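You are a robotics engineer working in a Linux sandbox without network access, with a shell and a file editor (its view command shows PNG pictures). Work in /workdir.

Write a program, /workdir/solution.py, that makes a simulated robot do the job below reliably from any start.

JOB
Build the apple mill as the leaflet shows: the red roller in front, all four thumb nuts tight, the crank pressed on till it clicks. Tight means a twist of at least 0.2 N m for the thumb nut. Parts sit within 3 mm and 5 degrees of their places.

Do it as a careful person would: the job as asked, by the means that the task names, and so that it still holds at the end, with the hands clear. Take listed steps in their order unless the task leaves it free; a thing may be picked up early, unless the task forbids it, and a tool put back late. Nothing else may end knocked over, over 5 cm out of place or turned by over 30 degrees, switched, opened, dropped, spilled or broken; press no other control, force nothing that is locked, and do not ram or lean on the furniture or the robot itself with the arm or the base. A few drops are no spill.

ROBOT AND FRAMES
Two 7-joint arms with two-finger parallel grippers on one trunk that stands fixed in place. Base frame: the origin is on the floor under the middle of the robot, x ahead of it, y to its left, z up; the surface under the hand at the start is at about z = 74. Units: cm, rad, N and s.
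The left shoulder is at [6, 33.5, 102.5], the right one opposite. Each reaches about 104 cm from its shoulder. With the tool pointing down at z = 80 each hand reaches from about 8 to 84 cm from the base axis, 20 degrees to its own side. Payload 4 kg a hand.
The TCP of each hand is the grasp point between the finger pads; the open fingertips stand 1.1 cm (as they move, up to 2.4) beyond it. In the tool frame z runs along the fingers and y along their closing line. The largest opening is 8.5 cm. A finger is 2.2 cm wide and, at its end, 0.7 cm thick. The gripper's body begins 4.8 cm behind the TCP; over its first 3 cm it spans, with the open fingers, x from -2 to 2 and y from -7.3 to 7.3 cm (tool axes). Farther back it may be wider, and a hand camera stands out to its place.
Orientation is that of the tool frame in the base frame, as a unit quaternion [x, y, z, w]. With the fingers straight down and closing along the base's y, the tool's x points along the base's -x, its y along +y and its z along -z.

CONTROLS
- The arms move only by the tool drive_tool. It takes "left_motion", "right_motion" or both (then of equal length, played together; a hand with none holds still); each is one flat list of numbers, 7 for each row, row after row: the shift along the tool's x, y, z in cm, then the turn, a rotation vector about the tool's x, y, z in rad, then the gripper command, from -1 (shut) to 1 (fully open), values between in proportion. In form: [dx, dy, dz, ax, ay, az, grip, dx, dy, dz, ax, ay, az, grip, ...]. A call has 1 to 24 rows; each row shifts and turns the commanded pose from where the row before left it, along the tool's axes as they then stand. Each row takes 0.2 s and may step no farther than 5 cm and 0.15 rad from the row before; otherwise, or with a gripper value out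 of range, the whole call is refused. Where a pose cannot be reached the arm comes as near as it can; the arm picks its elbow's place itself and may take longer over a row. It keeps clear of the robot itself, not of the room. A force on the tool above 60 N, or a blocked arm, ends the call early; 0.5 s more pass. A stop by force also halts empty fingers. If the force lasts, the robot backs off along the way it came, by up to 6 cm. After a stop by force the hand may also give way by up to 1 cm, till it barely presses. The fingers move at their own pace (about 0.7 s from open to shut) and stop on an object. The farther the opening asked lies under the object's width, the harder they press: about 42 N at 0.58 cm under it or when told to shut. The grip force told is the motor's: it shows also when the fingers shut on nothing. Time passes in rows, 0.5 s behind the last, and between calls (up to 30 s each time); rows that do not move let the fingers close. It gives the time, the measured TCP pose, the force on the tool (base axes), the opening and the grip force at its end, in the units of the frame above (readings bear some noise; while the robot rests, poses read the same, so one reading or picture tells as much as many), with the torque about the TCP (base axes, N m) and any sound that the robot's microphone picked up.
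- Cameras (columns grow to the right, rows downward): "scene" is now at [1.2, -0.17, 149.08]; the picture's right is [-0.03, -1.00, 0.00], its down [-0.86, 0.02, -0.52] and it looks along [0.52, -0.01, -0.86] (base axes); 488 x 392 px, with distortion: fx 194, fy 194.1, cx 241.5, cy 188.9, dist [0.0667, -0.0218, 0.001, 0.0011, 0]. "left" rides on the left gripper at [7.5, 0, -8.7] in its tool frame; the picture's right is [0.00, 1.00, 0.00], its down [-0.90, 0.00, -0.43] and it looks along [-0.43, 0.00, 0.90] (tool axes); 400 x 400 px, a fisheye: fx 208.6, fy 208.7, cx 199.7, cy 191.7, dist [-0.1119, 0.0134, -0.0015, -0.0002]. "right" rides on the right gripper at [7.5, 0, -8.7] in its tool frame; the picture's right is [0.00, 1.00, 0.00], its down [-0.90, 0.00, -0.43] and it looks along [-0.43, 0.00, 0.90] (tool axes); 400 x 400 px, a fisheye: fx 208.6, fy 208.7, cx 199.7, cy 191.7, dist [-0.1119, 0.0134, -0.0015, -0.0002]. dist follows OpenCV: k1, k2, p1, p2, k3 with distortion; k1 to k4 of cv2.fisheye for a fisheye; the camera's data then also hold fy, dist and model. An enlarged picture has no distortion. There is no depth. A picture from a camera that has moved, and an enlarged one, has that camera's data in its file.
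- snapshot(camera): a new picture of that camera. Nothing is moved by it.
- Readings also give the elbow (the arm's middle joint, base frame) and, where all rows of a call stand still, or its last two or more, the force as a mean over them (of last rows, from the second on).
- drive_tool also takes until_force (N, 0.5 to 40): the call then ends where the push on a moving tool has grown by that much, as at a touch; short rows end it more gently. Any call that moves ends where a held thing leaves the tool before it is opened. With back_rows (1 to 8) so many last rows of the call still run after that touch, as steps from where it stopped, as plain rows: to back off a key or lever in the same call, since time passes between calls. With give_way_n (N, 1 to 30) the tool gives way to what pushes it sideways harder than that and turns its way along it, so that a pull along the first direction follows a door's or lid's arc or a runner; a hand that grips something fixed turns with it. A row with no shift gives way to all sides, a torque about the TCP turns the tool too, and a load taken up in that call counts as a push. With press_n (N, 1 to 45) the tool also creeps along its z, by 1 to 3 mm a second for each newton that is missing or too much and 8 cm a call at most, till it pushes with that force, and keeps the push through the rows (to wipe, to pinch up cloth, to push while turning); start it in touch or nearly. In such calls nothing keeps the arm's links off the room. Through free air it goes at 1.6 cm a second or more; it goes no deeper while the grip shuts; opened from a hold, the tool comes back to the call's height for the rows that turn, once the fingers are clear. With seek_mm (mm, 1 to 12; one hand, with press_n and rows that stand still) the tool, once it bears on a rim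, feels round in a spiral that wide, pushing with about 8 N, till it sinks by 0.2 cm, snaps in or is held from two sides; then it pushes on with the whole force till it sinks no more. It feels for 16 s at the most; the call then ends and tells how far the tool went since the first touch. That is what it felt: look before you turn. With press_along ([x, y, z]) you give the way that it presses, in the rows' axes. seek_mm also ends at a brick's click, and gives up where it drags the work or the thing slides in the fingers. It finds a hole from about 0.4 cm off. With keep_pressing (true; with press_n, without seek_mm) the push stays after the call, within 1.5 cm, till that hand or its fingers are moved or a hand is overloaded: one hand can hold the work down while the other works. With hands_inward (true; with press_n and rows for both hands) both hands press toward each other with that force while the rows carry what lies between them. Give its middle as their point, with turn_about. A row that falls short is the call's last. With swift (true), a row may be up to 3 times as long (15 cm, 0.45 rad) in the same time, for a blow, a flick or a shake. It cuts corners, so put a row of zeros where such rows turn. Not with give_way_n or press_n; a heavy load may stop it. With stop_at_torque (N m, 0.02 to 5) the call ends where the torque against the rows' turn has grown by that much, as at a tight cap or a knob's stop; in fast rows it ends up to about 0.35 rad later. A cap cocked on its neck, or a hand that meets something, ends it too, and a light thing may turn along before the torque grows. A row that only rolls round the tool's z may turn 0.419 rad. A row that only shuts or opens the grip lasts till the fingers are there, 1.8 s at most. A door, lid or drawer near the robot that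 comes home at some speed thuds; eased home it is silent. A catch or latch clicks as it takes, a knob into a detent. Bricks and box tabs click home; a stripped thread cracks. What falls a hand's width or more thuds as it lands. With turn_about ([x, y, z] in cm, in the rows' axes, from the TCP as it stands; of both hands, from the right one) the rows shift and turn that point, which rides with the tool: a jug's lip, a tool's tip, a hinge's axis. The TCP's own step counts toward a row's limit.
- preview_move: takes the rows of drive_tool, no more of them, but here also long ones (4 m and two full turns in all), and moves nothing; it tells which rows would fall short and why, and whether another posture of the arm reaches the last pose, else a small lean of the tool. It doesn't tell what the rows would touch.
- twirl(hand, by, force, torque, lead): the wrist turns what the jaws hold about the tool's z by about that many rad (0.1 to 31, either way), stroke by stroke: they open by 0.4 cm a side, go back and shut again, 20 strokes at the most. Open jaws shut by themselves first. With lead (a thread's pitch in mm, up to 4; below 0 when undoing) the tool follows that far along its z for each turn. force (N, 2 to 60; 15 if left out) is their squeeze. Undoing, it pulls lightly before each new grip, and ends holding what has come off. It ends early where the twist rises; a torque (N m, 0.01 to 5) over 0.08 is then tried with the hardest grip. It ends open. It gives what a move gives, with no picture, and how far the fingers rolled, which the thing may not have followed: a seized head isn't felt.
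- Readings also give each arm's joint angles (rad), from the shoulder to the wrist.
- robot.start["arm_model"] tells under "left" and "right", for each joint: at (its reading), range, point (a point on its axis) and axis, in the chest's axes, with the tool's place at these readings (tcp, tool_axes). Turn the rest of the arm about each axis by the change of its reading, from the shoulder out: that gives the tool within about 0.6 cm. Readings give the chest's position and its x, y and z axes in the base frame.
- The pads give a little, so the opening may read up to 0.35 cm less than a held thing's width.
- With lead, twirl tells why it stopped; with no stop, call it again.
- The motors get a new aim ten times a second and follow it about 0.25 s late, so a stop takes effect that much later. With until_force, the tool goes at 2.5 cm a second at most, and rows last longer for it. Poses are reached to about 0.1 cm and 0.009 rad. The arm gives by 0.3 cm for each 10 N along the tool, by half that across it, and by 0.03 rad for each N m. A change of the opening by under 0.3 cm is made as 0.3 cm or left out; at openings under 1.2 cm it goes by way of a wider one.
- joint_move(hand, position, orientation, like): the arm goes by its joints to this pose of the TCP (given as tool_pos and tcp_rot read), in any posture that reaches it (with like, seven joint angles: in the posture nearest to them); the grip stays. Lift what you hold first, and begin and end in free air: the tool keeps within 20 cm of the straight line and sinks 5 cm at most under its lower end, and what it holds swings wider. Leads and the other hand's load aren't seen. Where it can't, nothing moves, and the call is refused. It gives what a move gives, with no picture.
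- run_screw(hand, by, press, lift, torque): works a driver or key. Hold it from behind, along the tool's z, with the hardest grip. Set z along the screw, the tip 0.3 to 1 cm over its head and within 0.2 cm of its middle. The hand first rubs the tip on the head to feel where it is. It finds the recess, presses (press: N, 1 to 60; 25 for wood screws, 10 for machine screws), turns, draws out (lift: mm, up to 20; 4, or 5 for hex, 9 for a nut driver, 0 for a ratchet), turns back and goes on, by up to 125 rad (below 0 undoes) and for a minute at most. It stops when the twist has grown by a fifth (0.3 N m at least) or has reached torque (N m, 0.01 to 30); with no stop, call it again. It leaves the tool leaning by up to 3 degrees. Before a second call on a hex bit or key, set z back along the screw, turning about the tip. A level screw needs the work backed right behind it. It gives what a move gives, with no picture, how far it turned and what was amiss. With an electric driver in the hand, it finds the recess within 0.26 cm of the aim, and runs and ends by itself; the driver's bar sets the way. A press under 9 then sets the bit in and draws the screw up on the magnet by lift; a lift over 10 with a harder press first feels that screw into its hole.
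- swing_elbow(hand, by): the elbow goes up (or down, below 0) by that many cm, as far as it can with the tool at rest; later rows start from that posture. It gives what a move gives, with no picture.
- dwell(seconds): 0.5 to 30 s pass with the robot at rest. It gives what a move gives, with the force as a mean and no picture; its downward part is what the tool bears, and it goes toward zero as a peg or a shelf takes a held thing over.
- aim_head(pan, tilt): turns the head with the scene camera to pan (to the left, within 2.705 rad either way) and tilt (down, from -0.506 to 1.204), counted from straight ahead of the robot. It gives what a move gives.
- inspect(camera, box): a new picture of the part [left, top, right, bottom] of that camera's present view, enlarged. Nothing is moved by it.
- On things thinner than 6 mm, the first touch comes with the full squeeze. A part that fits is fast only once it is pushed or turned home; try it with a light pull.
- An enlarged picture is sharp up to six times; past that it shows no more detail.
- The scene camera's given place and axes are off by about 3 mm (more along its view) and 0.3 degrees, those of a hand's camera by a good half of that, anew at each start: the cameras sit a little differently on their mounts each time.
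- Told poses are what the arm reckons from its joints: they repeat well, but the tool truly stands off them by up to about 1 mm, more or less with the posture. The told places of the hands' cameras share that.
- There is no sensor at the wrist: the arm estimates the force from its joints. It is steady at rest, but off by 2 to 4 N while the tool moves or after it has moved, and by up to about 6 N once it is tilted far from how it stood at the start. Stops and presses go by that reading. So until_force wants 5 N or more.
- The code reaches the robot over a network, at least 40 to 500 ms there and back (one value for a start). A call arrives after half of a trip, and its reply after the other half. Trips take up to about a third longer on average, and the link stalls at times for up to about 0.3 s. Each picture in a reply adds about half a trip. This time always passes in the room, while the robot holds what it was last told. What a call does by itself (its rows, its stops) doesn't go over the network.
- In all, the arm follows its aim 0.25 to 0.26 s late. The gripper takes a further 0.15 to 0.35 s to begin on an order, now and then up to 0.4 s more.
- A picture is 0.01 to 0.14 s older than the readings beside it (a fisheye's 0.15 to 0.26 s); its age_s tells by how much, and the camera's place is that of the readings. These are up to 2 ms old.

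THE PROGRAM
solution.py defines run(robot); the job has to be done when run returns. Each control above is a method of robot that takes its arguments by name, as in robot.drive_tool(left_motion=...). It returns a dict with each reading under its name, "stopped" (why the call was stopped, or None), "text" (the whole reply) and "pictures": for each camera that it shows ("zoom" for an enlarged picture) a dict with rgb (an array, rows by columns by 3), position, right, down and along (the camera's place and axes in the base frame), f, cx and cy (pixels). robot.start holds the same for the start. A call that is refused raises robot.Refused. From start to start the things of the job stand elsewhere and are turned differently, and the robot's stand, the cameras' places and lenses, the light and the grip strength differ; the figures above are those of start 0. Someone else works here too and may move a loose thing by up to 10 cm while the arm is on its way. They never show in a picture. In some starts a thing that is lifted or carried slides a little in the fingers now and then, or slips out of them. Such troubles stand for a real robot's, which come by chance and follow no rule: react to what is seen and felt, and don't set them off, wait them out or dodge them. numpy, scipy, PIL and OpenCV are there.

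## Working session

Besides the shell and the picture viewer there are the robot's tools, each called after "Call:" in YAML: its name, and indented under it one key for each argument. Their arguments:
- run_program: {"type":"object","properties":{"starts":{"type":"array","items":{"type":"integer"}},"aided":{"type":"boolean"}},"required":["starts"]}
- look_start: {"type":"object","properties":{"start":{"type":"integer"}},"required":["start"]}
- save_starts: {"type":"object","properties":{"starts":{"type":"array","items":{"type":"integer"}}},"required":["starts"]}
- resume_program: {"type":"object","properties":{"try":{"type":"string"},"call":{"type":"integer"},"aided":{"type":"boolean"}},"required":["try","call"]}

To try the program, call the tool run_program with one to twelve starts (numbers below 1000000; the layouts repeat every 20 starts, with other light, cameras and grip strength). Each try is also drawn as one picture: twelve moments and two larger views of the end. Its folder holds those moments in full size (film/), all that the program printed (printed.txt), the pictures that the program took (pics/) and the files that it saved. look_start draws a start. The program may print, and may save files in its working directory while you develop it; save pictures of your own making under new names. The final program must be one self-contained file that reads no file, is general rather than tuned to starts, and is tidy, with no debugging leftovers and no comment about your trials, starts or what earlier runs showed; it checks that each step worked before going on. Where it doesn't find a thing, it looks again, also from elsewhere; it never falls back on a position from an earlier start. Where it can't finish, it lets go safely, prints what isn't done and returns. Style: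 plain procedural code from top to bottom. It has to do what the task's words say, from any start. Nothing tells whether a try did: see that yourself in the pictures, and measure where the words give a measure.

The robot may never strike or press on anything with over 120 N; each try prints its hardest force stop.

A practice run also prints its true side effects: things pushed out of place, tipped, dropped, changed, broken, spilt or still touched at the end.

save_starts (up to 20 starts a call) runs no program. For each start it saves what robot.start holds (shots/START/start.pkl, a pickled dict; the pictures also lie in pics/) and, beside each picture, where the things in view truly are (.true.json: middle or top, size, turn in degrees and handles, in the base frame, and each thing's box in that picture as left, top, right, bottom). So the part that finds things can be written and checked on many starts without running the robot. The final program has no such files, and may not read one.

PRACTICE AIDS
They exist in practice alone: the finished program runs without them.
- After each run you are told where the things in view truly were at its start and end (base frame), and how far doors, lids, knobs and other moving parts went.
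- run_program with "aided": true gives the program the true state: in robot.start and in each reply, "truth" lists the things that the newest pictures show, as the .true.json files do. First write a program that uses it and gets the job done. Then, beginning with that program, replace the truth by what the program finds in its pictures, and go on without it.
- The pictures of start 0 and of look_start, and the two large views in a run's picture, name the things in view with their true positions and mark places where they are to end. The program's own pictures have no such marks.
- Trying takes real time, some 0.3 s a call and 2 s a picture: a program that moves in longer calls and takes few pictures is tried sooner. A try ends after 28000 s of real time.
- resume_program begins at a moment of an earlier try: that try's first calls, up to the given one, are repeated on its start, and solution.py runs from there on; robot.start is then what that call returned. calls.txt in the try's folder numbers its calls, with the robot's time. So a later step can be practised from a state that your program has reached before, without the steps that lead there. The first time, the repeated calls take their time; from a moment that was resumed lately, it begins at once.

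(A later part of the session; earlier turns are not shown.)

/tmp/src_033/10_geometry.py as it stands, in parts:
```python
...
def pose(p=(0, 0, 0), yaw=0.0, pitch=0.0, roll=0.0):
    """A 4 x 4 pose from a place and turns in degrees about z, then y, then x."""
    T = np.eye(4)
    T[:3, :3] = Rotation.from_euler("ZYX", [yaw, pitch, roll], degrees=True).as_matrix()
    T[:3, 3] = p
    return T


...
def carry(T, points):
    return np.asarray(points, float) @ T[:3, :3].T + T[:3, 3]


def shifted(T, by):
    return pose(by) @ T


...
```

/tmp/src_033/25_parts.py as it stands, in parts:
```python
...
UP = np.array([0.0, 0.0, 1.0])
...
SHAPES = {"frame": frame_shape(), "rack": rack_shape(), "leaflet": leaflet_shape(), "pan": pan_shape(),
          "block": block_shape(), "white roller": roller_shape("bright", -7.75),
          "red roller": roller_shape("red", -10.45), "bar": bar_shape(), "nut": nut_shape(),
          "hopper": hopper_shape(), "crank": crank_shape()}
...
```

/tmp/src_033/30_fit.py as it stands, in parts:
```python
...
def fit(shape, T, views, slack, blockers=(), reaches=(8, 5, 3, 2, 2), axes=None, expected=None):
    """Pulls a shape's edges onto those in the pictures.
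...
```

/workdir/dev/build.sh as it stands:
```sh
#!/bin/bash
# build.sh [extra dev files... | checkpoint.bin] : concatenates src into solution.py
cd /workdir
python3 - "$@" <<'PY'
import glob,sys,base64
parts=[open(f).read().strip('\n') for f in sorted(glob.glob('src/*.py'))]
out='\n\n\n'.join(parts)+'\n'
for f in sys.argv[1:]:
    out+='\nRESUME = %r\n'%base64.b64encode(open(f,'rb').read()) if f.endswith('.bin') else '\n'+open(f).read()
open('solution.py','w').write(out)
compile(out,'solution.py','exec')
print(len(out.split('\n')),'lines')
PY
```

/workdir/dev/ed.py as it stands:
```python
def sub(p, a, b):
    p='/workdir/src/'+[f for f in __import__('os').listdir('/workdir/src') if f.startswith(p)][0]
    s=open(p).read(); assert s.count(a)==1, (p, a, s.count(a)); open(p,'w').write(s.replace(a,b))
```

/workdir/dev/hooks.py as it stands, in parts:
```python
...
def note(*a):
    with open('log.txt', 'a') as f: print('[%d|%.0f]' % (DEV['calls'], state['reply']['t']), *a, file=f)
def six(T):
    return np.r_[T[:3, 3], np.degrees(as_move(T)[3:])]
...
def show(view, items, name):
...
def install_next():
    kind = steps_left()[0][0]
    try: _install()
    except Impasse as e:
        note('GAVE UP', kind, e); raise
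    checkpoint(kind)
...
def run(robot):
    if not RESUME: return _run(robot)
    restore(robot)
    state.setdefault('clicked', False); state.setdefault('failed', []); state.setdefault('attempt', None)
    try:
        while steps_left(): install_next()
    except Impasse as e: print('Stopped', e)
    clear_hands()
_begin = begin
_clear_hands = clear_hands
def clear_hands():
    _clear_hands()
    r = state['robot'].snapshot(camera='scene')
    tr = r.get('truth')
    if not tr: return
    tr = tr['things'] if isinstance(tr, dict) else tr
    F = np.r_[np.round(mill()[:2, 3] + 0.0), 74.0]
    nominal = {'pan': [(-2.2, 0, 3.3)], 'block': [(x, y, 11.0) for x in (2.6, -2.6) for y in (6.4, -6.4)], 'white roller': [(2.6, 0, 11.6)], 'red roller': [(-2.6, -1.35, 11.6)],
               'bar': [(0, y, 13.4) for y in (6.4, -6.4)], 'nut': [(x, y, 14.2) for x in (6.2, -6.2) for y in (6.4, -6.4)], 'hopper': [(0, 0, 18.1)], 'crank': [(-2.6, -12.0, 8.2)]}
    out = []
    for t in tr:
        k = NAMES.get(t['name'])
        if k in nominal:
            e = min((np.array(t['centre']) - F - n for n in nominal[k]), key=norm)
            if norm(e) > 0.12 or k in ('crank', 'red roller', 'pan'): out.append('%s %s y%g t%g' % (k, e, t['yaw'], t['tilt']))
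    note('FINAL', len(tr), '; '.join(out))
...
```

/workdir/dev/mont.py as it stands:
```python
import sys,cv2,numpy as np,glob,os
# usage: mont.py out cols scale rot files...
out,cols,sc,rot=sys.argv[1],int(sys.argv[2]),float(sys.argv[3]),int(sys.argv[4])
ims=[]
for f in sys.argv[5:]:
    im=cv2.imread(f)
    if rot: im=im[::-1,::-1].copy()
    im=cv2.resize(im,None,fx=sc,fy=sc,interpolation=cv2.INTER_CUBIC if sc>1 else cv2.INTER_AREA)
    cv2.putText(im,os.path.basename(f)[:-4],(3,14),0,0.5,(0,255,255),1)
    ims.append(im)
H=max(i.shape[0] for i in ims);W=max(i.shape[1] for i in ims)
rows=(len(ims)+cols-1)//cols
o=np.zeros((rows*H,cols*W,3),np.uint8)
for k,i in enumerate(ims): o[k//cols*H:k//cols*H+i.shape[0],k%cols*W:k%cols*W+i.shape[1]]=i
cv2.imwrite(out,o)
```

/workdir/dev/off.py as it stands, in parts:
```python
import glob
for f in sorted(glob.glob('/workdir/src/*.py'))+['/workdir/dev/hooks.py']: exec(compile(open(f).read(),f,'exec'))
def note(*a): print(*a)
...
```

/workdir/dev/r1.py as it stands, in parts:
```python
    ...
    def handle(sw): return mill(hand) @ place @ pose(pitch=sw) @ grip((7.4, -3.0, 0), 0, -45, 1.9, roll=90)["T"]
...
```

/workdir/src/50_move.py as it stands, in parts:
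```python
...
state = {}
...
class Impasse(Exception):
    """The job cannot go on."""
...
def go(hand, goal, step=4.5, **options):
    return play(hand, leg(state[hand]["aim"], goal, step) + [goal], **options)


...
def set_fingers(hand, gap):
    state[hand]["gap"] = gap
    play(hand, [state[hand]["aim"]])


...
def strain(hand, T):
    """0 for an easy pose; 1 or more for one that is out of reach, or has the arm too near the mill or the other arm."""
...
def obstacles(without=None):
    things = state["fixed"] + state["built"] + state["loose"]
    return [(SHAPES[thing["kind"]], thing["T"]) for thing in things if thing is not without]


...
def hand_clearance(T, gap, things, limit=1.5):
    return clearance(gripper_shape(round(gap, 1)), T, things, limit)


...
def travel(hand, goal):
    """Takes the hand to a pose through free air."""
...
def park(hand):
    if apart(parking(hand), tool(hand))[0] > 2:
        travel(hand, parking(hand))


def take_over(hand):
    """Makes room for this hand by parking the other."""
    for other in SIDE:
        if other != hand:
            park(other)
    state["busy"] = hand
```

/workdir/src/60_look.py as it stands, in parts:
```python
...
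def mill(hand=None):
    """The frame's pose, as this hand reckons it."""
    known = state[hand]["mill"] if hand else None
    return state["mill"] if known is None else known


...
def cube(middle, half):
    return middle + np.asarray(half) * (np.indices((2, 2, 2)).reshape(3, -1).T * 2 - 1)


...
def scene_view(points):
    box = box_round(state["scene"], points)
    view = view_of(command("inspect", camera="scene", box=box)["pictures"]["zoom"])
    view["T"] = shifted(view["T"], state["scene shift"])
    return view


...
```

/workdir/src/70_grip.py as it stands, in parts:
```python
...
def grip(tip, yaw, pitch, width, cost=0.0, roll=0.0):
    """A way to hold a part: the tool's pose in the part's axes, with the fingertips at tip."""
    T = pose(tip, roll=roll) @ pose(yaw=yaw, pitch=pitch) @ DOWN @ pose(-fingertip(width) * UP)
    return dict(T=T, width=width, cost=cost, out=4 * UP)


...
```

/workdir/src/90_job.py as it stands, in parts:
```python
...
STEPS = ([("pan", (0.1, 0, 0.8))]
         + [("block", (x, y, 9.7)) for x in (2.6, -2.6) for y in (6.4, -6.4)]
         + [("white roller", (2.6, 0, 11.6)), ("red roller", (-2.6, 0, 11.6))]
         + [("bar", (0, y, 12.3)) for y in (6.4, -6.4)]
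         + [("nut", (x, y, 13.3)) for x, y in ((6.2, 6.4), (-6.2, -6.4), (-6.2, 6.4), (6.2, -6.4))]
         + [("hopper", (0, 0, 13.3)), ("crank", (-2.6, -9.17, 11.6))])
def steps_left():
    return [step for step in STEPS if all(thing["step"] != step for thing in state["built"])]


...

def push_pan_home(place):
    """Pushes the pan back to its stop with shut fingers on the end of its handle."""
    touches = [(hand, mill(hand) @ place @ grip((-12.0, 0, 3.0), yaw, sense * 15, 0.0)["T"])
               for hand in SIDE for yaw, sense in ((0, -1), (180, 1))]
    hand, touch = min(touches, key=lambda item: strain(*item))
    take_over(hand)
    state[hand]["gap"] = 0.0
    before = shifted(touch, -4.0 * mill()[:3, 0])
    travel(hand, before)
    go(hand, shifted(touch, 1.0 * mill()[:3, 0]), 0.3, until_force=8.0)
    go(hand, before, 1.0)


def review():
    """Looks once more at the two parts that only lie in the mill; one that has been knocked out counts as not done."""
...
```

```bash
cd /workdir; for r in runs/027_* runs/029_* runs/031_* runs/032_* runs/033_*; do echo "$(basename $r) $(grep FINAL $r/log.txt | grep -oE "(red roller|white roller|crank) \[[^]]*\]" | tr '\n' ' ') | $(grep "placed crank" $r/log.txt | sed -E 's/.*\] \[([^]]*)\] \[([^]]*)\] TRUE (\[[^]]*\]).*/(\1) \3/' | tr -s ' ' | tail -2 | tr '\n' ' ')"; done | cut -c1-230
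```

```text
027_start21 red roller [-0.    0.05 -0.  ] crank [ 0.1 -0.1  0. ]  | (0.07 0.28 0.02) [-0.02 0.08 -0.08] (0.06 0.02 0.01) [-0.02 0.05 -0.07] 
027_start22 red roller [-0.   -0.05 -0.  ] crank [ 0.1 -0.1  0. ]  | (0.03 0.22 0.01) [-0. 0.08 -0.14] ( 0.04 -0. 0. ) [-0.01 0.09 -0.14] 
027_start23 red roller [ 0.1   0.25 -0.  ] crank [-0.2  0.1  0.1]  | (0.08 0.02 0.01) [-0.03 -0.09 0.08] (0.08 0.03 0.01) [-0.01 -0.08 0.08] 
027_start25 red roller [ 0.1   0.15 -0.  ] crank [-0.2  0.   0.1]  | (0.06 0.01 0.01) [ 0. 0.07 -0.06] (0.05 0.01 0.02) [ 0.01 0.06 -0.06] 
027_start26 red roller [ 0.1   0.05 -0.  ] crank [ 0.1 -0.1  0. ]  | (0.11 0.25 0.01) [-0.09 -0.03 -0.04] (0.09 0.07 0.02) [-0.08 -0.04 -0.04] 
027_start27 red roller [ 0.1  -0.15 -0.  ] crank [ 0.1 -0.2  0. ]  | (0.08 0.31 0.03) [ 0.05 -0.01 -0.14] ( 0.1 -0.11 0.02) [ 0.05 0.01 -0.13] 
027_start29 red roller [-0.    0.05 -0.  ] crank [-0.  -0.1  0. ]  | (0.1 0.13 0.02) [-0.01 -0.06 -0.09] ( 0.09 -0. 0.01) [-0.01 -0.02 -0.09] 
027_start30 red roller [-0.    0.05 -0.  ] crank [-0.  -0.1  0. ]  | (0.06 0.29 0.02) [-0.03 0.01 -0.11] (0.04 0.07 0.02) [-0.03 -0.07 -0.11] 
027_start32 red roller [ 0.1  -0.05 -0.  ] crank [ 0.1 -0.1  0. ]  | (0.09 0.33 0.01) [-0.04 -0.06 -0.1 ] (0.08 0.02 0.02) [-0.02 -0.06 -0.1 ] 
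027_start35 red roller [ 0.1   0.05 -0.  ] crank [ 0.1 -0.1  0. ]  | (0.11 0.27 0.01) [-0.01 0.01 -0.1 ] (0.11 0.03 0.01) [-0.02 -0.07 -0.1 ] 
027_start36 red roller [-0.    0.05 -0.  ] crank [-0.  -0.1  0. ]  | (0.05 0.26 0.02) [-0.06 -0.02 -0.14] (0.03 0.04 0.02) [-0.04 -0.1 -0.13] 
027_start38 red roller [ 0.1  -0.05 -0.  ] crank [ 0.1 -0.1  0. ]  | (0.07 0.28 0.02) [ 0. -0.15 -0.06] ( 0.06 -0. 0.02) [ 0.05 -0.06 -0.07] 
029_start31 red roller [ 0.1  -0.05 -0.  ] crank [ 0.1 -0.1  0. ]  | (0.08 0.27 0.02) [ 0.04 -0.13 -0.06] (0.08 0.02 0.02) [ 0.02 -0.06 -0.06] 
029_start33 red roller [ 0.1  -0.05 -0.  ] crank [ 0.1 -0.1  0. ]  | (0.11 0.29 0.02) [ 0. 0.01 -0.07] ( 0.11 -0. 0.02) [-0. -0.01 -0.07] 
029_start34 red roller [ 0.1   0.05 -0.  ] crank [ 0.1 -0.1  0. ]  | (0.1 0.27 0.03) [ 0.05 -0.17 -0.13] (0.09 0.05 0.02) [ 0.03 -0.16 -0.13] 
029_start37 red roller [-0.   -0.15 -0.  ] crank [-0.8 -0.7 -4.7]  | 
029_start39 red roller [ 0.1  -0.05 -0.  ] white roller [-0.1 -0.1 -0. ] crank [-0.  -0.1  0. ]  | (0.05 0.26 0.03) [ 0.01 -0.12 -0.08] (0.03 0.02 0.03) [ 0.03 -0.06 -0.09] 
029_start40 red roller [-0.    0.25 -0.  ] crank [-0.   0.1  0. ]  | 
029_start41 red roller [ 0.1  -0.05 -0.  ] crank [ 0.1 -0.2  0. ]  | ( 0.04 -0.15 0. ) [-0.04 -0.09 -0.06] ( 0.05 -0.03 0.01) [ 0.04 -0.11 -0.07] 
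029_start42 red roller [ 0.1  -0.05 -0.  ] white roller [ 0.1 -0.1 -0. ] crank [-0.  -0.1  0. ]  | (0.09 0.3 0.03) [ 0.09 0.02 -0.14] (0.07 0.01 0.02) [ 0.03 0.02 -0.14] 
029_start43 red roller [ 0.1   0.05 -0.  ] crank [-0.  0.  0.]  | (0.1 0.26 0. ) [ 0.05 0.05 -0.13] (0.08 0.07 0. ) [-0.06 0.03 -0.13] 
029_start44 red roller [ 0.1   0.05 -0.  ] crank [ 0.1 -0.1  0. ]  | (0.08 0.32 0.02) [ 0.01 -0.02 -0.18] (0.07 0.03 0.02) [ 0.01 -0.04 -0.18] 
029_start45 red roller [-2.4  22.55 -8.5 ] white roller [ 0.3 22.5 -8.5] crank [ -9.2 -33.   -7.1]  | 
029_start48 red roller [-0.    0.05 -0.  ] crank [-0.  -0.1  0. ]  | (0.05 0.24 0.01) [-0.05 -0.05 -0.09] (0.04 0. 0.02) [-0.05 -0. -0.1 ] 
031_start45 red roller [-0.    0.05 -0.  ] crank [-0.  -0.1  0. ]  | (0.06 0.31 0.03) [ 0.03 -0.01 -0.07] (0.05 0.02 0.02) [ 0.03 -0.02 -0.07] 
032_start37 red roller [ 0.1   0.05 -0.  ] crank [ 0.1 -0.1  0. ]  | (0.06 0.23 0.02) [-0.03 -0.06 -0.04] (0.07 0.02 0.01) [-0.02 -0.04 -0.04] 
033_start20 red roller [ 0.1   0.05 -0.  ] crank [-0.  -0.1  0. ]  | (0.11 0.29 0.02) [ 0.02 -0.01 -0.11] (0.09 0.07 0.02) [ 0.03 -0.07 -0.11] 
033_start46 red roller [ 0.1  -0.05 -0.  ] crank [ 0.1 -0.1  0. ]  | (0.1 0.27 0.01) [ 0. -0.12 -0. ] (0.09 0.04 0.01) [ 0.05 -0.19 -0. ] 
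033_start47  | 
033_start49 red roller [-0.   -0.05 -0.  ] crank [ 0.1 -0.1  0. ]  | (0.07 0.32 0.02) [ 0.08 -0.05 -0.09] (0.05 0. 0.01) [ 0.08 -0.05 -0.09] 
033_start50 red roller [ 0.1   0.05 -0.  ] crank [ 0.1 -0.1  0. ]  | (0.08 0.26 0.02) [-0.06 -0.11 -0.02] (0.09 0.05 0.02) [-0.04 -0.11 -0.02] 
033_start51 red roller [ 0.1   0.05 -0.  ] crank [ 0.1 -0.1  0. ]  | (0.09 0.32 0.01) [-0.02 -0.08 -0.08] (0.09 0.05 0.01) [ 0.01 -0.09 -0.08] 
033_start52 red roller [ 0.1   0.05 -0.  ] crank [ 0.1 -0.1  0. ]  | (0.11 0.21 0.03) [ 0.01 0.04 -0.09] ( 0.12 -0. 0.02) [-0.01 0.06 -0.09] 
033_start53 red roller [-0.1   0.05 -0.  ] crank [-13.  -23.5  -5.2]  | 
033_start54 red roller [ 0.1   0.05 -0.  ] crank [-0.1 -0.1  0. ]  | (0.03 0.33 0.02) [ 0.04 -0.09 0.05] ( 0.03 0.09 -0.01) [ 0.06 -0.18 -0.04] 
033_start55 red roller [ 0.1   0.05 -0.  ] crank [ 0.1 -0.1  0. ]  | (0.07 0.3 0.01) [ 0.02 -0.14 0.01] (0.12 0.06 0.01) [-0.02 -0.18 0.01] 
033_start56 red roller [ 0.1   0.05 -0.  ] crank [-0.  -0.1  0. ]  | (0.08 0.33 0.03) [ 0.09 0. -0.11] (0.07 0.03 0.02) [ 0.03 0.01 -0.11] 
033_start58 red roller [-2.5  22.55 -8.5 ] white roller [-4.7 45.9 -9.3] crank [ -7.  -20.4  -5.2]  | 
```

```bash
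cd /workdir; tail -32 runs/027_start23/log.txt | cut -c1-210; echo; tail -14 runs/029_start40/log.txt | cut -c1-210; diff <(sed -n '/^def hang_crank/,/^def put_in/p' /tmp/src_027/80_place.py) <(sed -n '/^def hang_crank/,/^def put_in/p' src/80_place.py)
```

```text
[472|1498]    frame [-0.01 -0.02 -0.  ]
[472|1498] held 0.92 [ 0.04 -0.03 -0.02  0.03  0.86 -0.15] TRUE [-0.01 -0.03  0.11] yaw 90.0 tilt 0
[472|1498] off [ 0.03 -0.16  0.01 -0.5  -0.11  0.21]
[474|1503]     drive_tool | stopped in row 12 (right hand): TOUCH
[474|1503] down [-0.03 -0.05  0.06 -0.5  -0.11  0.21] [-0.8  0.6 -0.5]
[479|1508]    frame [-0.02 -0.01 -0.  ]
[479|1508] placed hopper [0.82 0.84 0.85 0.79] [0.04 0.   0.14] [-0.58  0.21  0.08] TRUE [-0.03 -0.01 -0.  ] yaw 90.0 tilt 0
[479|1508] CHECKPOINT hopper
[479|1508] plan crank right  [  -0.     -2.78    1.74 -115.23  115.23   22.4 ] 5.0 -2.2
[481|1515]     joint_move | q [-0.54  0.59  0.11  1.73  0.11  1.18  0.26]
[484|1517] look crank [0.68 0.68 0.26 0.17] [-0.05 -0.1  -0.08 -0.   -0.   -0.13]
[487|1524] gripped 2.58 2.6 [ 0.   -0.01  0.03  0.19 -0.12 -0.2 ]
[490|1526]    wide 0.81 0.8 [-0.06 -0.    0.03  0.63  0.76  0.35]
[494|1532]    wide 0.88 0.88 [-0.04 -0.01  0.01  0.46  0.77  0.3 ]
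[494|1532]    frame [-0.05 -0.04 -0.01]
[494|1532] held 0.88 [-0.03 -0.02 -0.    0.3   0.65  0.16] TRUE [-0.02 -0.19  0.06] yaw 0.0 tilt 90
[494|1532] off [ 0.06  0.07  0.03 -0.62 -0.25 -0.1 ]
[496|1536] down [-0.01  0.31  0.04 -0.36 -0.15 -0.1 ] [ 0.2 -6.3 -1.9]
[497|1538] press 16.0 [  -1.74  -11.65   13.07  111.29 -123.08  -54.13] [ -1.1 -16.3  -1.2]
[498|1540]     drive_tool | heard: snap
[498|1540] press 24.0 [  -1.76  -11.55   13.1   110.95 -123.07  -53.36] [ -2.4 -23.4  -1.4]
[504|1553]     joint_move | q [-0.75  0.7  -0.3   1.96 -0.59  1.    2.5 ]
[505|1554]     joint_move | q [-0.53  0.67  0.01  1.97 -0.75  1.12  2.67]
[509|1560]    frame [-0.04 -0.04  0.01]
[509|1560] placed crank [0.68 0.68 0.42 0.68 0.45 0.68 0.45 0.42 0.45] [0.11 0.32 0.01] [-0.23  5.15 -0.77] TRUE [-0.03 -0.07  0.07] yaw -180.0 tilt 90
[517|1576]    frame [-0.03 -0.03  0.01]
[517|1576] placed crank [0.65 0.64 0.39 0.64 0.44 0.64 0.44 0.4  0.32] [0.08 0.02 0.01] [-0.23  4.91 -0.73] TRUE [-0.03 -0.09  0.08] yaw -180.0 tilt 90
[525|1592]    frame [-0.04 -0.04  0.01]
[525|1592] placed crank [0.67 0.66 0.37 0.66 0.44 0.66 0.44 0.42 0.32] [0.08 0.03 0.01] [-0.19  4.9  -0.72] TRUE [-0.01 -0.08  0.08] yaw -180.0 tilt 90
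[530|1603] CHECKPOINT crank
[532|1608]     joint_move | q [-0.89  0.07  0.11  1.54 -0.01  1.53  1.7 ]
[533|1609] FINAL 16 pan [-0.  0. -0.] y-90 t0; red roller [ 0.1   0.25 -0.  ] y-180 t90; bar [-0.1  0.1  0. ] y-90 t0; crank [-0.2  0.1  0.1] y-180 t90

[716|1971] MISHAP the arm found no way
[719|1975] MISHAP the arm found no way
[722|1978] MISHAP the arm found no way
[725|1981] MISHAP the arm found no way
[728|1984] MISHAP the arm found no way
[731|1988] MISHAP the arm found no way
[734|1991] MISHAP the arm found no way
[737|1994] MISHAP the arm found no way
[740|1998] MISHAP the arm found no way
[743|2001] MISHAP the arm found no way
[746|2004] MISHAP the arm found no way
[749|2008] MISHAP the arm found no way
[749|2008] GAVE UP crank the arm found no way
[752|2011] FINAL 15 pan [-0.  0. -0.] y-90 t0; red roller [-0.    0.25 -0.  ] y0 t90; crank [-0.   0.1  0. ] y0 t90
3c3
<     place, arm = pose(at, pitch=90), state[hand]
---
>     place = pose(at, pitch=90)
5,10c5,13
<     arm["gap"] = 7.0
<     travel(hand, backed_off(handle, 9))
<     for _ in range(3):
<         command("dwell", seconds=3.0)
<         starts = [place @ pose(pitch=swing) for swing in (0, 4, -4, 8, -8, 12, -12, 18, -18)]
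<         seen = look_at_place(hand, "crank", place, starts, (0.04, 0.4, 0.04, 0.01, 0.1, 0.01))
---
>     starts = [place @ pose(pitch=swing) for swing in (0, 4, -4, 8, -8, 12, -12, 18, -18)]
>     state[hand]["gap"] = 7.0
>     for attempt in range(6):
>         try:
>             travel(hand, backed_off(handle, 9))
>             command("dwell", seconds=3.0)
>             seen = look_at_place(hand, "crank", place, starts, (0.04, 0.4, 0.04, 0.01, 0.1, 0.01))
>         except Mishap:
>             continue
12c15
<         if abs(off) < 0.11 and apart(place, seen)[1] < 0.04:
---
>         if abs(off) < 0.09 + 0.02 * attempt and apart(place, seen)[1] < 0.04 + 0.07 * attempt:
18a22
>     raise Impasse("the crank has clicked, but is not seen hanging in the middle of its play")
21c25
< def put_in(hand, at):
---
> def put_in(hand):
```

```bash
cd /workdir; cat > /tmp/e3.py <<'EOF'
exec(open('/workdir/dev/ed.py').read())
sub('90', '''def clear_hands():''', '''def build():
    """Takes the leaflet's steps in their order; a few of them may have to be done twice."""
    for _ in range(len(STEPS) + 5):
        install_next()
        if not steps_left():
            review()
        if not steps_left():
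            return
    raise Impasse("too many steps had to be done again")


def clear_hands():''')
sub('90', '''        while steps_left():
            install_next()
''', '''        build()
''')
s=open('/workdir/dev/hooks.py').read()
s=s.replace("        while steps_left(): install_next()\n","        if not steps_left(): review()\n        if steps_left(): build()\n")
open('/workdir/dev/hooks.py','w').write(s)
EOF
python3 /tmp/e3.py; ls runs/033_start56/*crank.bin runs/033_start54/*crank.bin; dev/build.sh dev/hooks.py runs/033_start56/*crank.bin
```

```text
runs/033_start54/cp_769_crank.bin
runs/033_start56/cp_1064_crank.bin
2080 lines
```

Call:
resume_program:
  try: "033_start56"
  call: 1064
  aided: true

```text
start 56: the program ran to its end; ended at 2593 s after 6 calls; force stops 0; side effects: ml bar0 was dropped, not set down; ml drive was dropped, not set down; ml block1 was dropped, not set down; picture: runs/034_start56/film.png
truly, at the start (base frame, cm): pulp pan middle [38.8, 25.7, 76.5], turned -178.0 degrees; bearing block middle [39.4, -1.0, 75.3], turned 86.0 degrees; bearing block middle [40.1, -9.2, 75.3], turned -13.0 degrees; bearing block middle [32.7, -22.0, 75.3], turned 172.0 degrees; bearing block middle [41.3, 8.8, 75.3], turned 18.0 degrees; drive roller middle [49.1, 14.1, 77.1], turned 180.0 degrees; idle roller middle [56.9, 15.5, 77.1], turned 0.0 degrees; clamp bar middle [58.8, -22.2, 75.0], turned -82.0 degrees; clamp bar middle [67.7, -31.0, 75.0], turned -70.0 degrees; apple hopper middle [59.6, -50.2, 78.8], turned 129.0 degrees; thumb nut middle [46.4, -31.3, 74.8], turned -94.0 degrees; thumb nut middle [37.1, -26.4, 74.8], turned -77.0 degrees; thumb nut middle [39.8, -21.4, 74.8], turned -73.0 degrees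; thumb nut middle [44.8, -20.6, 74.8], turned 11.0 degrees; mill crank middle [34.8, -41.0, 77.0], turned -106.0 degrees
truly, at the end (base frame, cm): pulp pan middle [51.1, -7.0, 77.3], turned -92.0 degrees; bearing block middle [56.6, -0.6, 85.0], turned 91.0 degrees; bearing block middle [51.4, -13.4, 85.0], turned 90.0 degrees; bearing block middle [51.4, -0.6, 85.0], turned 90.0 degrees; bearing block middle [56.6, -13.4, 85.0], turned 90.0 degrees; drive roller middle [51.5, -8.3, 85.6], turned 0.0 degrees; idle roller middle [56.6, -7.0, 85.6], turned 0.0 degrees; clamp bar middle [54.0, -13.4, 87.4], turned -90.0 degrees; clamp bar middle [54.0, -0.6, 87.4], turned -90.0 degrees; apple hopper middle [54.0, -6.9, 92.1], turned 89.0 degrees; thumb nut middle [60.2, -0.6, 88.2], turned -11.0 degrees; thumb nut middle [60.2, -13.4, 88.2], turned -17.0 degrees; thumb nut middle [47.8, -13.4, 88.2], turned -176.0 degrees; thumb nut middle [47.8, -0.6, 88.2], turned 170.0 degrees; mill crank middle [51.4, -19.1, 82.2], turned 180.0 degrees
```

```bash
cd /workdir; cat runs/034_start56/log.txt | cut -c1-200; ls runs/034_start56; python3 dev/mont.py /tmp/m.png 2 1 0 runs/034_start56/*review*.jpg
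```

```text
[1067|2592]     joint_move | q [-0.88  0.07  0.12  1.54 -0.    1.52  1.7 ]
[1069|2593] review pan 0.8 468 [-0.62 -0.08 -0.   -0.03 -0.47 -1.85]
[1069|2593] review hopper 0.9 701 [ 0.15  0.16 -0.    0.3  -0.85 -0.77]
[1069|2593] FINAL 15 pan [-0.7  0.  -0. ] y-92 t0; red roller [ 0.1   0.05 -0.  ] y0 t90; crank [-0.  -0.1  0. ] y180 t90
1069_reviewhopper.jpg
1069_reviewhopper.pkl
1069_reviewpan.jpg
1069_reviewpan.pkl
calls.txt
film
film.png
log.txt
pics
printed.txt
solution.py
```

View /tmp/m.png

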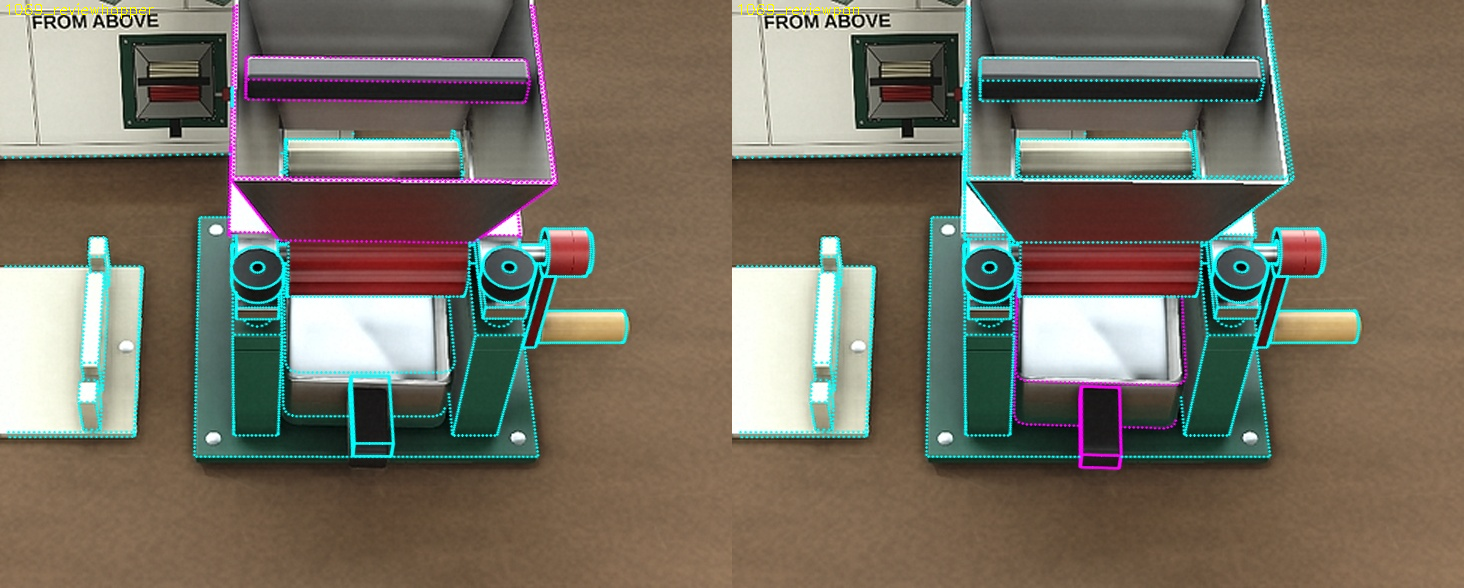

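```bash
cd /workdir; cat > /tmp/e4.py <<'EOF'
exec(open('/workdir/dev/ed.py').read())
s=open('/workdir/src/90_job.py').read()
a=s.index('def push_pan_home'); b=s.index('def build():')
s=s[:a]+'''def push_pan_home(at):
    """Pushes the pan back to its stop with shut fingers on the end of its handle."""
    touches = [(hand, mill(hand) @ pose(at) @ grip((-12.0, 0, 3.0), yaw, sense * 15, 0.0)["T"])
               for hand in SIDE for yaw, sense in ((0, -1), (180, 1))]
    hand, touch = min(touches, key=lambda item: strain(*item) - hand_clearance(item[1], 0.0, obstacles(built("pan"))))
    before = shifted(touch, -4.0 * mill()[:3, 0])
    take_over(hand)
    set_fingers(hand, 0.0)
    travel(hand, before)
    go(hand, shifted(touch, 1.0 * mill()[:3, 0]), 0.3, until_force=8.0)
    go(hand, before, 1.0)


def built(kind):
    return next(thing for thing in state["built"] if thing["kind"] == kind)


def shift_of(thing):
    """How far the head camera sees a built part off its place, in the frame's axes, and how well it fits there."""
    for hand in SIDE:
        park(hand)
    kind, at = thing["step"]
    view = scene_view(cube(carry(mill(), 11 * UP), (13, 13, 12)))
    frame = fit(SHAPES["frame"], mill(), [view], (0.3, 0.3, 0.05, 1e-3, 1e-3, 0.01), obstacles(state["fixed"][0]))[0]
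    slack = (0.5, 0.2, 0.02, 0.01, 0.01, 0.02)
    T, edges, _ = fit(SHAPES[kind], frame @ pose(at), [view], slack, obstacles(thing), (14, 8, 5, 3, 2))
    note("review", kind, round(edges, 2), _, six(inv(frame @ pose(at)) @ T))
    show(view, [(SHAPES[kind], T)] + obstacles(thing), "review " + kind)
    return (inv(frame) @ T)[:3, 3] - at, edges


def review():
    """Looks once more at the two parts that only lie in the mill, in case something has knocked them since."""
    hopper, pan = built("hopper"), built("pan")
    if shift_of(hopper)[1] < 0.45:
        state["built"].remove(hopper)
        state["lost"] = dict(hopper, askew=True)
        return
    for attempt in range(3):
        shift, edges = shift_of(pan)
        if edges > 0.4 and shift[0] > -0.2 - 0.05 * attempt:
            return
        push_pan_home(pan["step"][1])
    state["built"].remove(pan)
    raise Impasse("the pan is not seen at its stop")


'''+s[b:]
open('/workdir/src/90_job.py','w').write(s)
EOF
python3 /tmp/e4.py;  dev/build.sh dev/hooks.py runs/033_start56/*crank.bin
```

```text
2100 lines
```

Call:
resume_program:
  try: "033_start56"
  call: 1064
  aided: true

```text
start 56: the program ran to its end; ended at 2623 s after 21 calls; force stops 0; side effects: ml bar0 was dropped, not set down; ml drive was dropped, not set down; ml block1 was dropped, not set down; picture: runs/035_start56/film.png
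truly, at the start (base frame, cm): pulp pan middle [38.8, 25.7, 76.5], turned -178.0 degrees; bearing block middle [39.4, -1.0, 75.3], turned 86.0 degrees; bearing block middle [40.1, -9.2, 75.3], turned -13.0 degrees; bearing block middle [32.7, -22.0, 75.3], turned 172.0 degrees; bearing block middle [41.3, 8.8, 75.3], turned 18.0 degrees; drive roller middle [49.1, 14.1, 77.1], turned 180.0 degrees; idle roller middle [56.9, 15.5, 77.1], turned 0.0 degrees; clamp bar middle [58.8, -22.2, 75.0], turned -82.0 degrees; clamp bar middle [67.7, -31.0, 75.0], turned -70.0 degrees; apple hopper middle [59.6, -50.2, 78.8], turned 129.0 degrees; thumb nut middle [46.4, -31.3, 74.8], turned -94.0 degrees; thumb nut middle [37.1, -26.4, 74.8], turned -77.0 degrees; thumb nut middle [39.8, -21.4, 74.8], turned -73.0 degrees; thumb nut middle [44.8, -20.6, 74.8], turned 11.0 degrees; mill crank middle [34.8, -41.0, 77.0], turned -106.0 degrees
truly, at the end (base frame, cm): pulp pan middle [51.8, -7.1, 77.3], turned -90.0 degrees; drive roller middle [51.5, -8.3, 85.6], turned 0.0 degrees; idle roller middle [56.6, -7.0, 85.6], turned 0.0 degrees; clamp bar middle [54.0, -13.4, 87.4], turned -90.0 degrees; clamp bar middle [54.0, -0.6, 87.4], turned -90.0 degrees; apple hopper middle [54.0, -6.9, 92.1], turned 89.0 degrees; thumb nut middle [47.8, -13.4, 88.2], turned -176.0 degrees; thumb nut middle [47.8, -0.6, 88.2], turned 170.0 degrees; mill crank middle [51.4, -19.1, 82.2], turned 180.0 degrees
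```

```bash
cd /workdir; cat runs/035_start56/log.txt | cut -c1-200; grep -n "DROPPED\|MISHAP\|CHECKPOINT\|hunt" runs/033_start49/log.txt | head -24 | cut -c1-200; ls runs/033_start49/cp_[0-4]??_*
```

```text
[1067|2592]     joint_move | q [-0.99  0.08  0.01  1.54  0.    1.53  1.69]
[1069|2593] review hopper 0.91 863 [ 0.24  0.17  0.    0.34 -0.81 -0.63]
[1070|2593] review pan 0.72 472 [-0.63  0.01 -0.    0.11 -0.33 -1.64]
[1073|2600]     joint_move | q [ 0.04 -0.15 -0.03  2.24  0.    0.94  1.71]
[1075|2605]     joint_move | q [ 1.02  0.7  -0.02  1.78  0.45  0.57  1.74]
[1077|2610]     drive_tool | stopped in row 17 (left hand): TOUCH
[1081|2619]     joint_move | q [-0.46  0.08  0.58  1.55 -0.04  1.53  1.74]
[1082|2621]     joint_move | q [-0.73  0.07  0.28  1.54 -0.01  1.53  1.71]
[1084|2622] review pan 0.71 462 [ 0.01 -0.09  0.    0.13 -0.17 -0.37]
[1084|2622] FINAL 12 pan [-0.  -0.1 -0. ] y-90 t0; red roller [ 0.1   0.05 -0.  ] y0 t90; crank [-0.  -0.1  0. ] y180 t90
43:[82|170] CHECKPOINT ready
48:[91|191] MISHAP the fingers did not close on the pan as meant
53:[99|208] MISHAP the pan is not where it was
60:[154|308] hunt pan [-3.45 53.11  4.56] 5 0.81 (array([ -3.62,  52.82,   0.02,   0.06,   0.11, 143.49]), 'TRUE [ 0.04 -0.04 -0.  ] yaw 54.0 tilt 0')
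77:[182|393] CHECKPOINT pan
96:[209|445] CHECKPOINT block
103:[227|488] DROPPED block [ 2.61 -6.41 21.36]
104:[227|488] MISHAP test drop of the block
115:[295|626] hunt block [4.62 2.56 2.48] 5 0.78 (array([ 4.5 ,  2.35,  1.18,  0.12,  0.17, 57.73]), 'TRUE [0.04 0.   0.02] yaw -32.0 tilt 0')
129:[319|692] CHECKPOINT block
142:[393|847] hunt block [4.71 2.55 2.42] 5 0.77 (array([ 4.53,  2.38,  1.23, -0.02,  0.13, 57.99]), 'TRUE [ 0.11 -0.03 -0.03] yaw -32.0 tilt 0')
156:[416|914] CHECKPOINT block
169:[490|1068] hunt block [4.75 2.49 2.39] 5 0.79 (array([ 4.57,  2.31,  1.23, -0.15,  1.04, 58.32]), 'TRUE [ 0.06 -0.07 -0.03] yaw -31.0 tilt 0')
183:[515|1136] CHECKPOINT block
196:[589|1292] hunt block [4.78 2.52 2.41] 5 0.7 (array([   4.61,    2.33,    1.23,   -0.23,   -0.19, -121.57]), 'TRUE [ 0.03  0.02 -0.03] yaw -31.0 tilt 0')
210:[612|1357] CHECKPOINT block
224:[687|1515] hunt block [4.8  2.53 2.41] 5 0.67 (array([   4.61,    2.33,    1.25,   -0.47,   -0.62, -120.86]), 'TRUE [ 0.03  0.01 -0.06] yaw -31.0 tilt 0')
246:[718|1588] CHECKPOINT block
260:[794|1746] hunt block [4.83 2.46 2.39] 5 0.65 (array([ 4.65,  2.3 ,  1.25,  0.23,  0.  , 59.03]), 'TRUE [ 0.09 -0.04 -0.05] yaw -31.0 tilt 0')
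274:[819|1815] CHECKPOINT block
290:[896|1977] hunt block [4.93 2.53 2.44] 5 0.68 (array([ 4.72,  2.31,  1.18, -0.03,  0.23, 57.86]), 'TRUE [ 0.03 -0.06  0.02] yaw -32.0 tilt 0')
304:[920|2045] CHECKPOINT block
315:[993|2197] hunt block [5.03 2.44 2.39] 5 0.59 (array([ 4.78,  2.22,  1.21,  0.06,  1.02, 57.85]), 'TRUE [ 0.05 -0.08 -0.01] yaw -32.0 tilt 0')
329:[1016|2267] CHECKPOINT block
runs/033_start49/cp_082_ready.bin
runs/033_start49/cp_182_pan.bin
runs/033_start49/cp_209_block.bin
runs/033_start49/cp_319_block.bin
runs/033_start49/cp_416_block.bin
```

```bash
cd /workdir; cat > dev/r6.py <<'EOF'
# only a few steps
def build():
    for _ in range(3): install_next()
EOF
dev/build.sh dev/hooks.py dev/r6.py runs/033_start49/cp_319_block.bin
```

```text
2104 lines
```

Call:
resume_program:
  try: "033_start49"
  call: 319
  aided: true

```text
start 49: the program ran to its end; ended at 1251 s after 244 calls; force stops 0; side effects: none; picture: runs/036_start49/film.png
truly, at the start (base frame, cm): pulp pan middle [47.0, 41.4, 76.5], turned 54.0 degrees; bearing block middle [36.6, -4.5, 75.3], turned -40.0 degrees; bearing block middle [62.4, 36.0, 75.3], turned 2.0 degrees; bearing block middle [36.3, 20.2, 75.3], turned 27.0 degrees; bearing block middle [37.6, -11.9, 75.3], turned -3.0 degrees; drive roller middle [49.1, 19.1, 77.1], turned 180.0 degrees; idle roller middle [56.9, 20.5, 77.1], turned 0.0 degrees; clamp bar middle [58.0, -15.5, 75.0], turned -74.0 degrees; clamp bar middle [61.4, -24.5, 75.0], turned -66.0 degrees; apple hopper middle [63.2, -43.6, 78.8], turned 115.0 degrees; thumb nut middle [33.5, -10.6, 74.8], turned -108.0 degrees; thumb nut middle [35.4, -25.4, 74.8], turned -89.0 degrees; thumb nut middle [40.7, -17.3,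 74.8], turned -42.0 degrees; thumb nut middle [47.2, -24.6, 74.8], turned -57.0 degrees; mill crank middle [43.9, -43.7, 75.1], turned -97.0 degrees
truly, at the end (base frame, cm): pulp pan middle [51.8, -2.0, 77.3], turned -90.0 degrees; bearing block middle [56.6, -8.4, 85.0], turned 90.0 degrees; bearing block middle [56.6, 4.4, 85.0], turned 90.0 degrees; bearing block middle [51.4, 4.4, 85.0], turned 90.0 degrees; bearing block middle [37.6, -11.9, 75.3], turned -3.0 degrees; drive roller middle [49.1, 19.1, 77.1], turned 180.0 degrees; idle roller middle [56.9, 20.5, 77.1], turned 0.0 degrees; clamp bar middle [58.0, -15.5, 75.0], turned -74.0 degrees; clamp bar middle [61.4, -24.5, 75.0], turned -66.0 degrees; apple hopper middle [63.2, -43.6, 78.8], turned 115.0 degrees; thumb nut middle [33.5, -10.6, 74.8], turned -108.0 degrees; thumb nut middle [35.4, -25.4, 74.8], turned -89.0 degrees; thumb nut middle [40.7, -17.3, 74.8], turned -42.0 degrees; thumb nut middle [47.2, -24.6, 74.8], turned -57.0 degrees; mill crank middle [43.9, -43.7, 75.1], turned -97.0 degrees
```

```bash
cd /workdir; grep -v "joint_move\|   frame\|   wide" runs/036_start49/log.txt | cut -c1-200
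```

```text
[393|848] hunt block [4.73 2.57 2.38] 5 0.76 (array([   4.51,    2.38,    1.2 ,   -1.24,    0.75, -121.01]), 'TRUE [ 0.11 -0.03 -0.01] yaw -32.0 tilt 0')
[393|848] plan pan left  [ -9.92   0.     4.9    0.   165.     0.  ] 4.6 -3.5
[397|875] look pan [0.75] [-0.01 -0.04 -0.01  0.   -0.06 -0.13]
[400|884] gripped 2.2 2.2 [ 0.03 -0.   -0.02 -0.02  0.34 -0.18]
[417|930] held 0.65 [ 0.   -0.02  0.    0.   -0.01 -0.  ] TRUE [-0.04 -0.02  0.06] yaw -90.0 tilt 0
[417|930] off [-0.04  0.01 -0.01  0.12 -0.18 -0.11]
[420|940]     drive_tool | stopped in row 9 (left hand): TOUCH
[420|940] slid [-0.01  0.01  0.21  0.02 -0.18 -0.23] [-0.5 -0.5  0.8]
[421|942]     drive_tool | stopped in row 5 (left hand): TOUCH
[426|949] placed pan [0.57 0.55 0.5  0.34] [ 0.14 -0.03 -0.01] [-0.88  0.53 -0.09] TRUE [-0.19 -0.06  0.02] yaw -90.0 tilt 0
[426|949] CHECKPOINT block
[489|1070] hunt block [-21.65  49.31   1.13] 5 0.68 (array([-22.62,  49.93,   0.82, -53.44,  90.43, -90.46]), 'TRUE [ 0.09 -0.01 -0.04] yaw 67.0 tilt 90')
[489|1070] plan block left aside [  0.    -2.05   2.17 -90.52 -90.52 -52.58] 4.8 -2.5
[496|1115] look block [0.72] [ 0.   -0.02 -0.    0.02  0.01  0.09]
[499|1124] gripped 2.4 2.4 [-0.   -0.02  0.04 -0.09 -0.    0.2 ]
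[506|1140]     drive_tool | stopped in row 12 (left hand): TOUCH
[508|1144] plan block left  [  0.     0.     3.95   0.   180.     0.  ] 4.0 -2.7
[514|1158] look block [0.81 0.81 0.64 0.39] [-0.05 -0.02 -0.01 -0.01 -0.02  0.32]
[517|1167] gripped 1.6 1.6 [ 0.02 -0.    0.   -0.    0.23 -0.19]
[525|1179] held 0.81 [ 0.09  0.01  0.01 -0.04 -1.26 -0.2 ] TRUE [ 0.04 -0.05 -0.03] yaw 90.0 tilt 0
[525|1179] off [ 0.04 -0.02 -0.05 -0.07 -1.37  0.07]
[527|1185]     drive_tool | stopped in row 13 (left hand): TOUCH
[527|1185] down [ 0.   -0.    0.03 -0.07  0.12  0.18] [-0.7 -0.5  3.1]
[532|1192] placed block [0.81 0.84 0.41 0.4 ] [-0.02  0.03 -0.05] [-0.11 -0.22 -0.03] TRUE [ 0.04 -0.06  0.06] yaw 90.0 tilt 0
[532|1192] CHECKPOINT block
[532|1192] plan block left  [ -0.62   0.     4.11   0.   165.     0.  ] 4.0 -2.5
[536|1201] look block [0.8  0.8  0.74 0.64] [ 0.15  0.07  0.    0.   -0.    0.36]
[539|1210] gripped 1.6 1.6 [ 0.03 -0.   -0.04 -0.07 -0.21 -0.15]
[546|1221] held 0.76 [ 0.06  0.01 -0.   -0.08 -1.44  0.2 ] TRUE [ 0.03 -0.04 -0.04] yaw 90.0 tilt 0
[546|1221] off [ 0.03 -0.02  0.01  0.07 -1.5   0.03]
[551|1227] held 0.74 [ 0.06  0.01 -0.   -0.05 -1.48 -0.2 ] TRUE [ 0.05 -0.06  0.02] yaw 90.0 tilt 2
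[551|1227] off [ 0.03 -0.01  0.01 -0.07  0.2   0.4 ]
[553|1232]     drive_tool | stopped in row 13 (left hand): TOUCH
[553|1232] down [ 0.02  0.    0.02 -0.03 -0.03  0.06] [0.6 0.8 3.7]
[558|1239] placed block [0.91 0.43 0.36 0.43] [-0.04  0.01 -0.03] [ 0.14 -1.31 -0.08] TRUE [ 0.03 -0.03  0.03] yaw 90.0 tilt 0
[558|1239] CHECKPOINT block
[562|1250] FINAL 15 pan [-0.  0. -0.] y-90 t0; block [-13.8  -3.5  -9.7] y-3 t0; red roller [-2.3  22.45 -8.5 ] y180 t90; white roller [ 0.3 22.5 -8.5] y0 t90; bar [  4.   -7.1 -12.4] y-74 t0; bar [  
```

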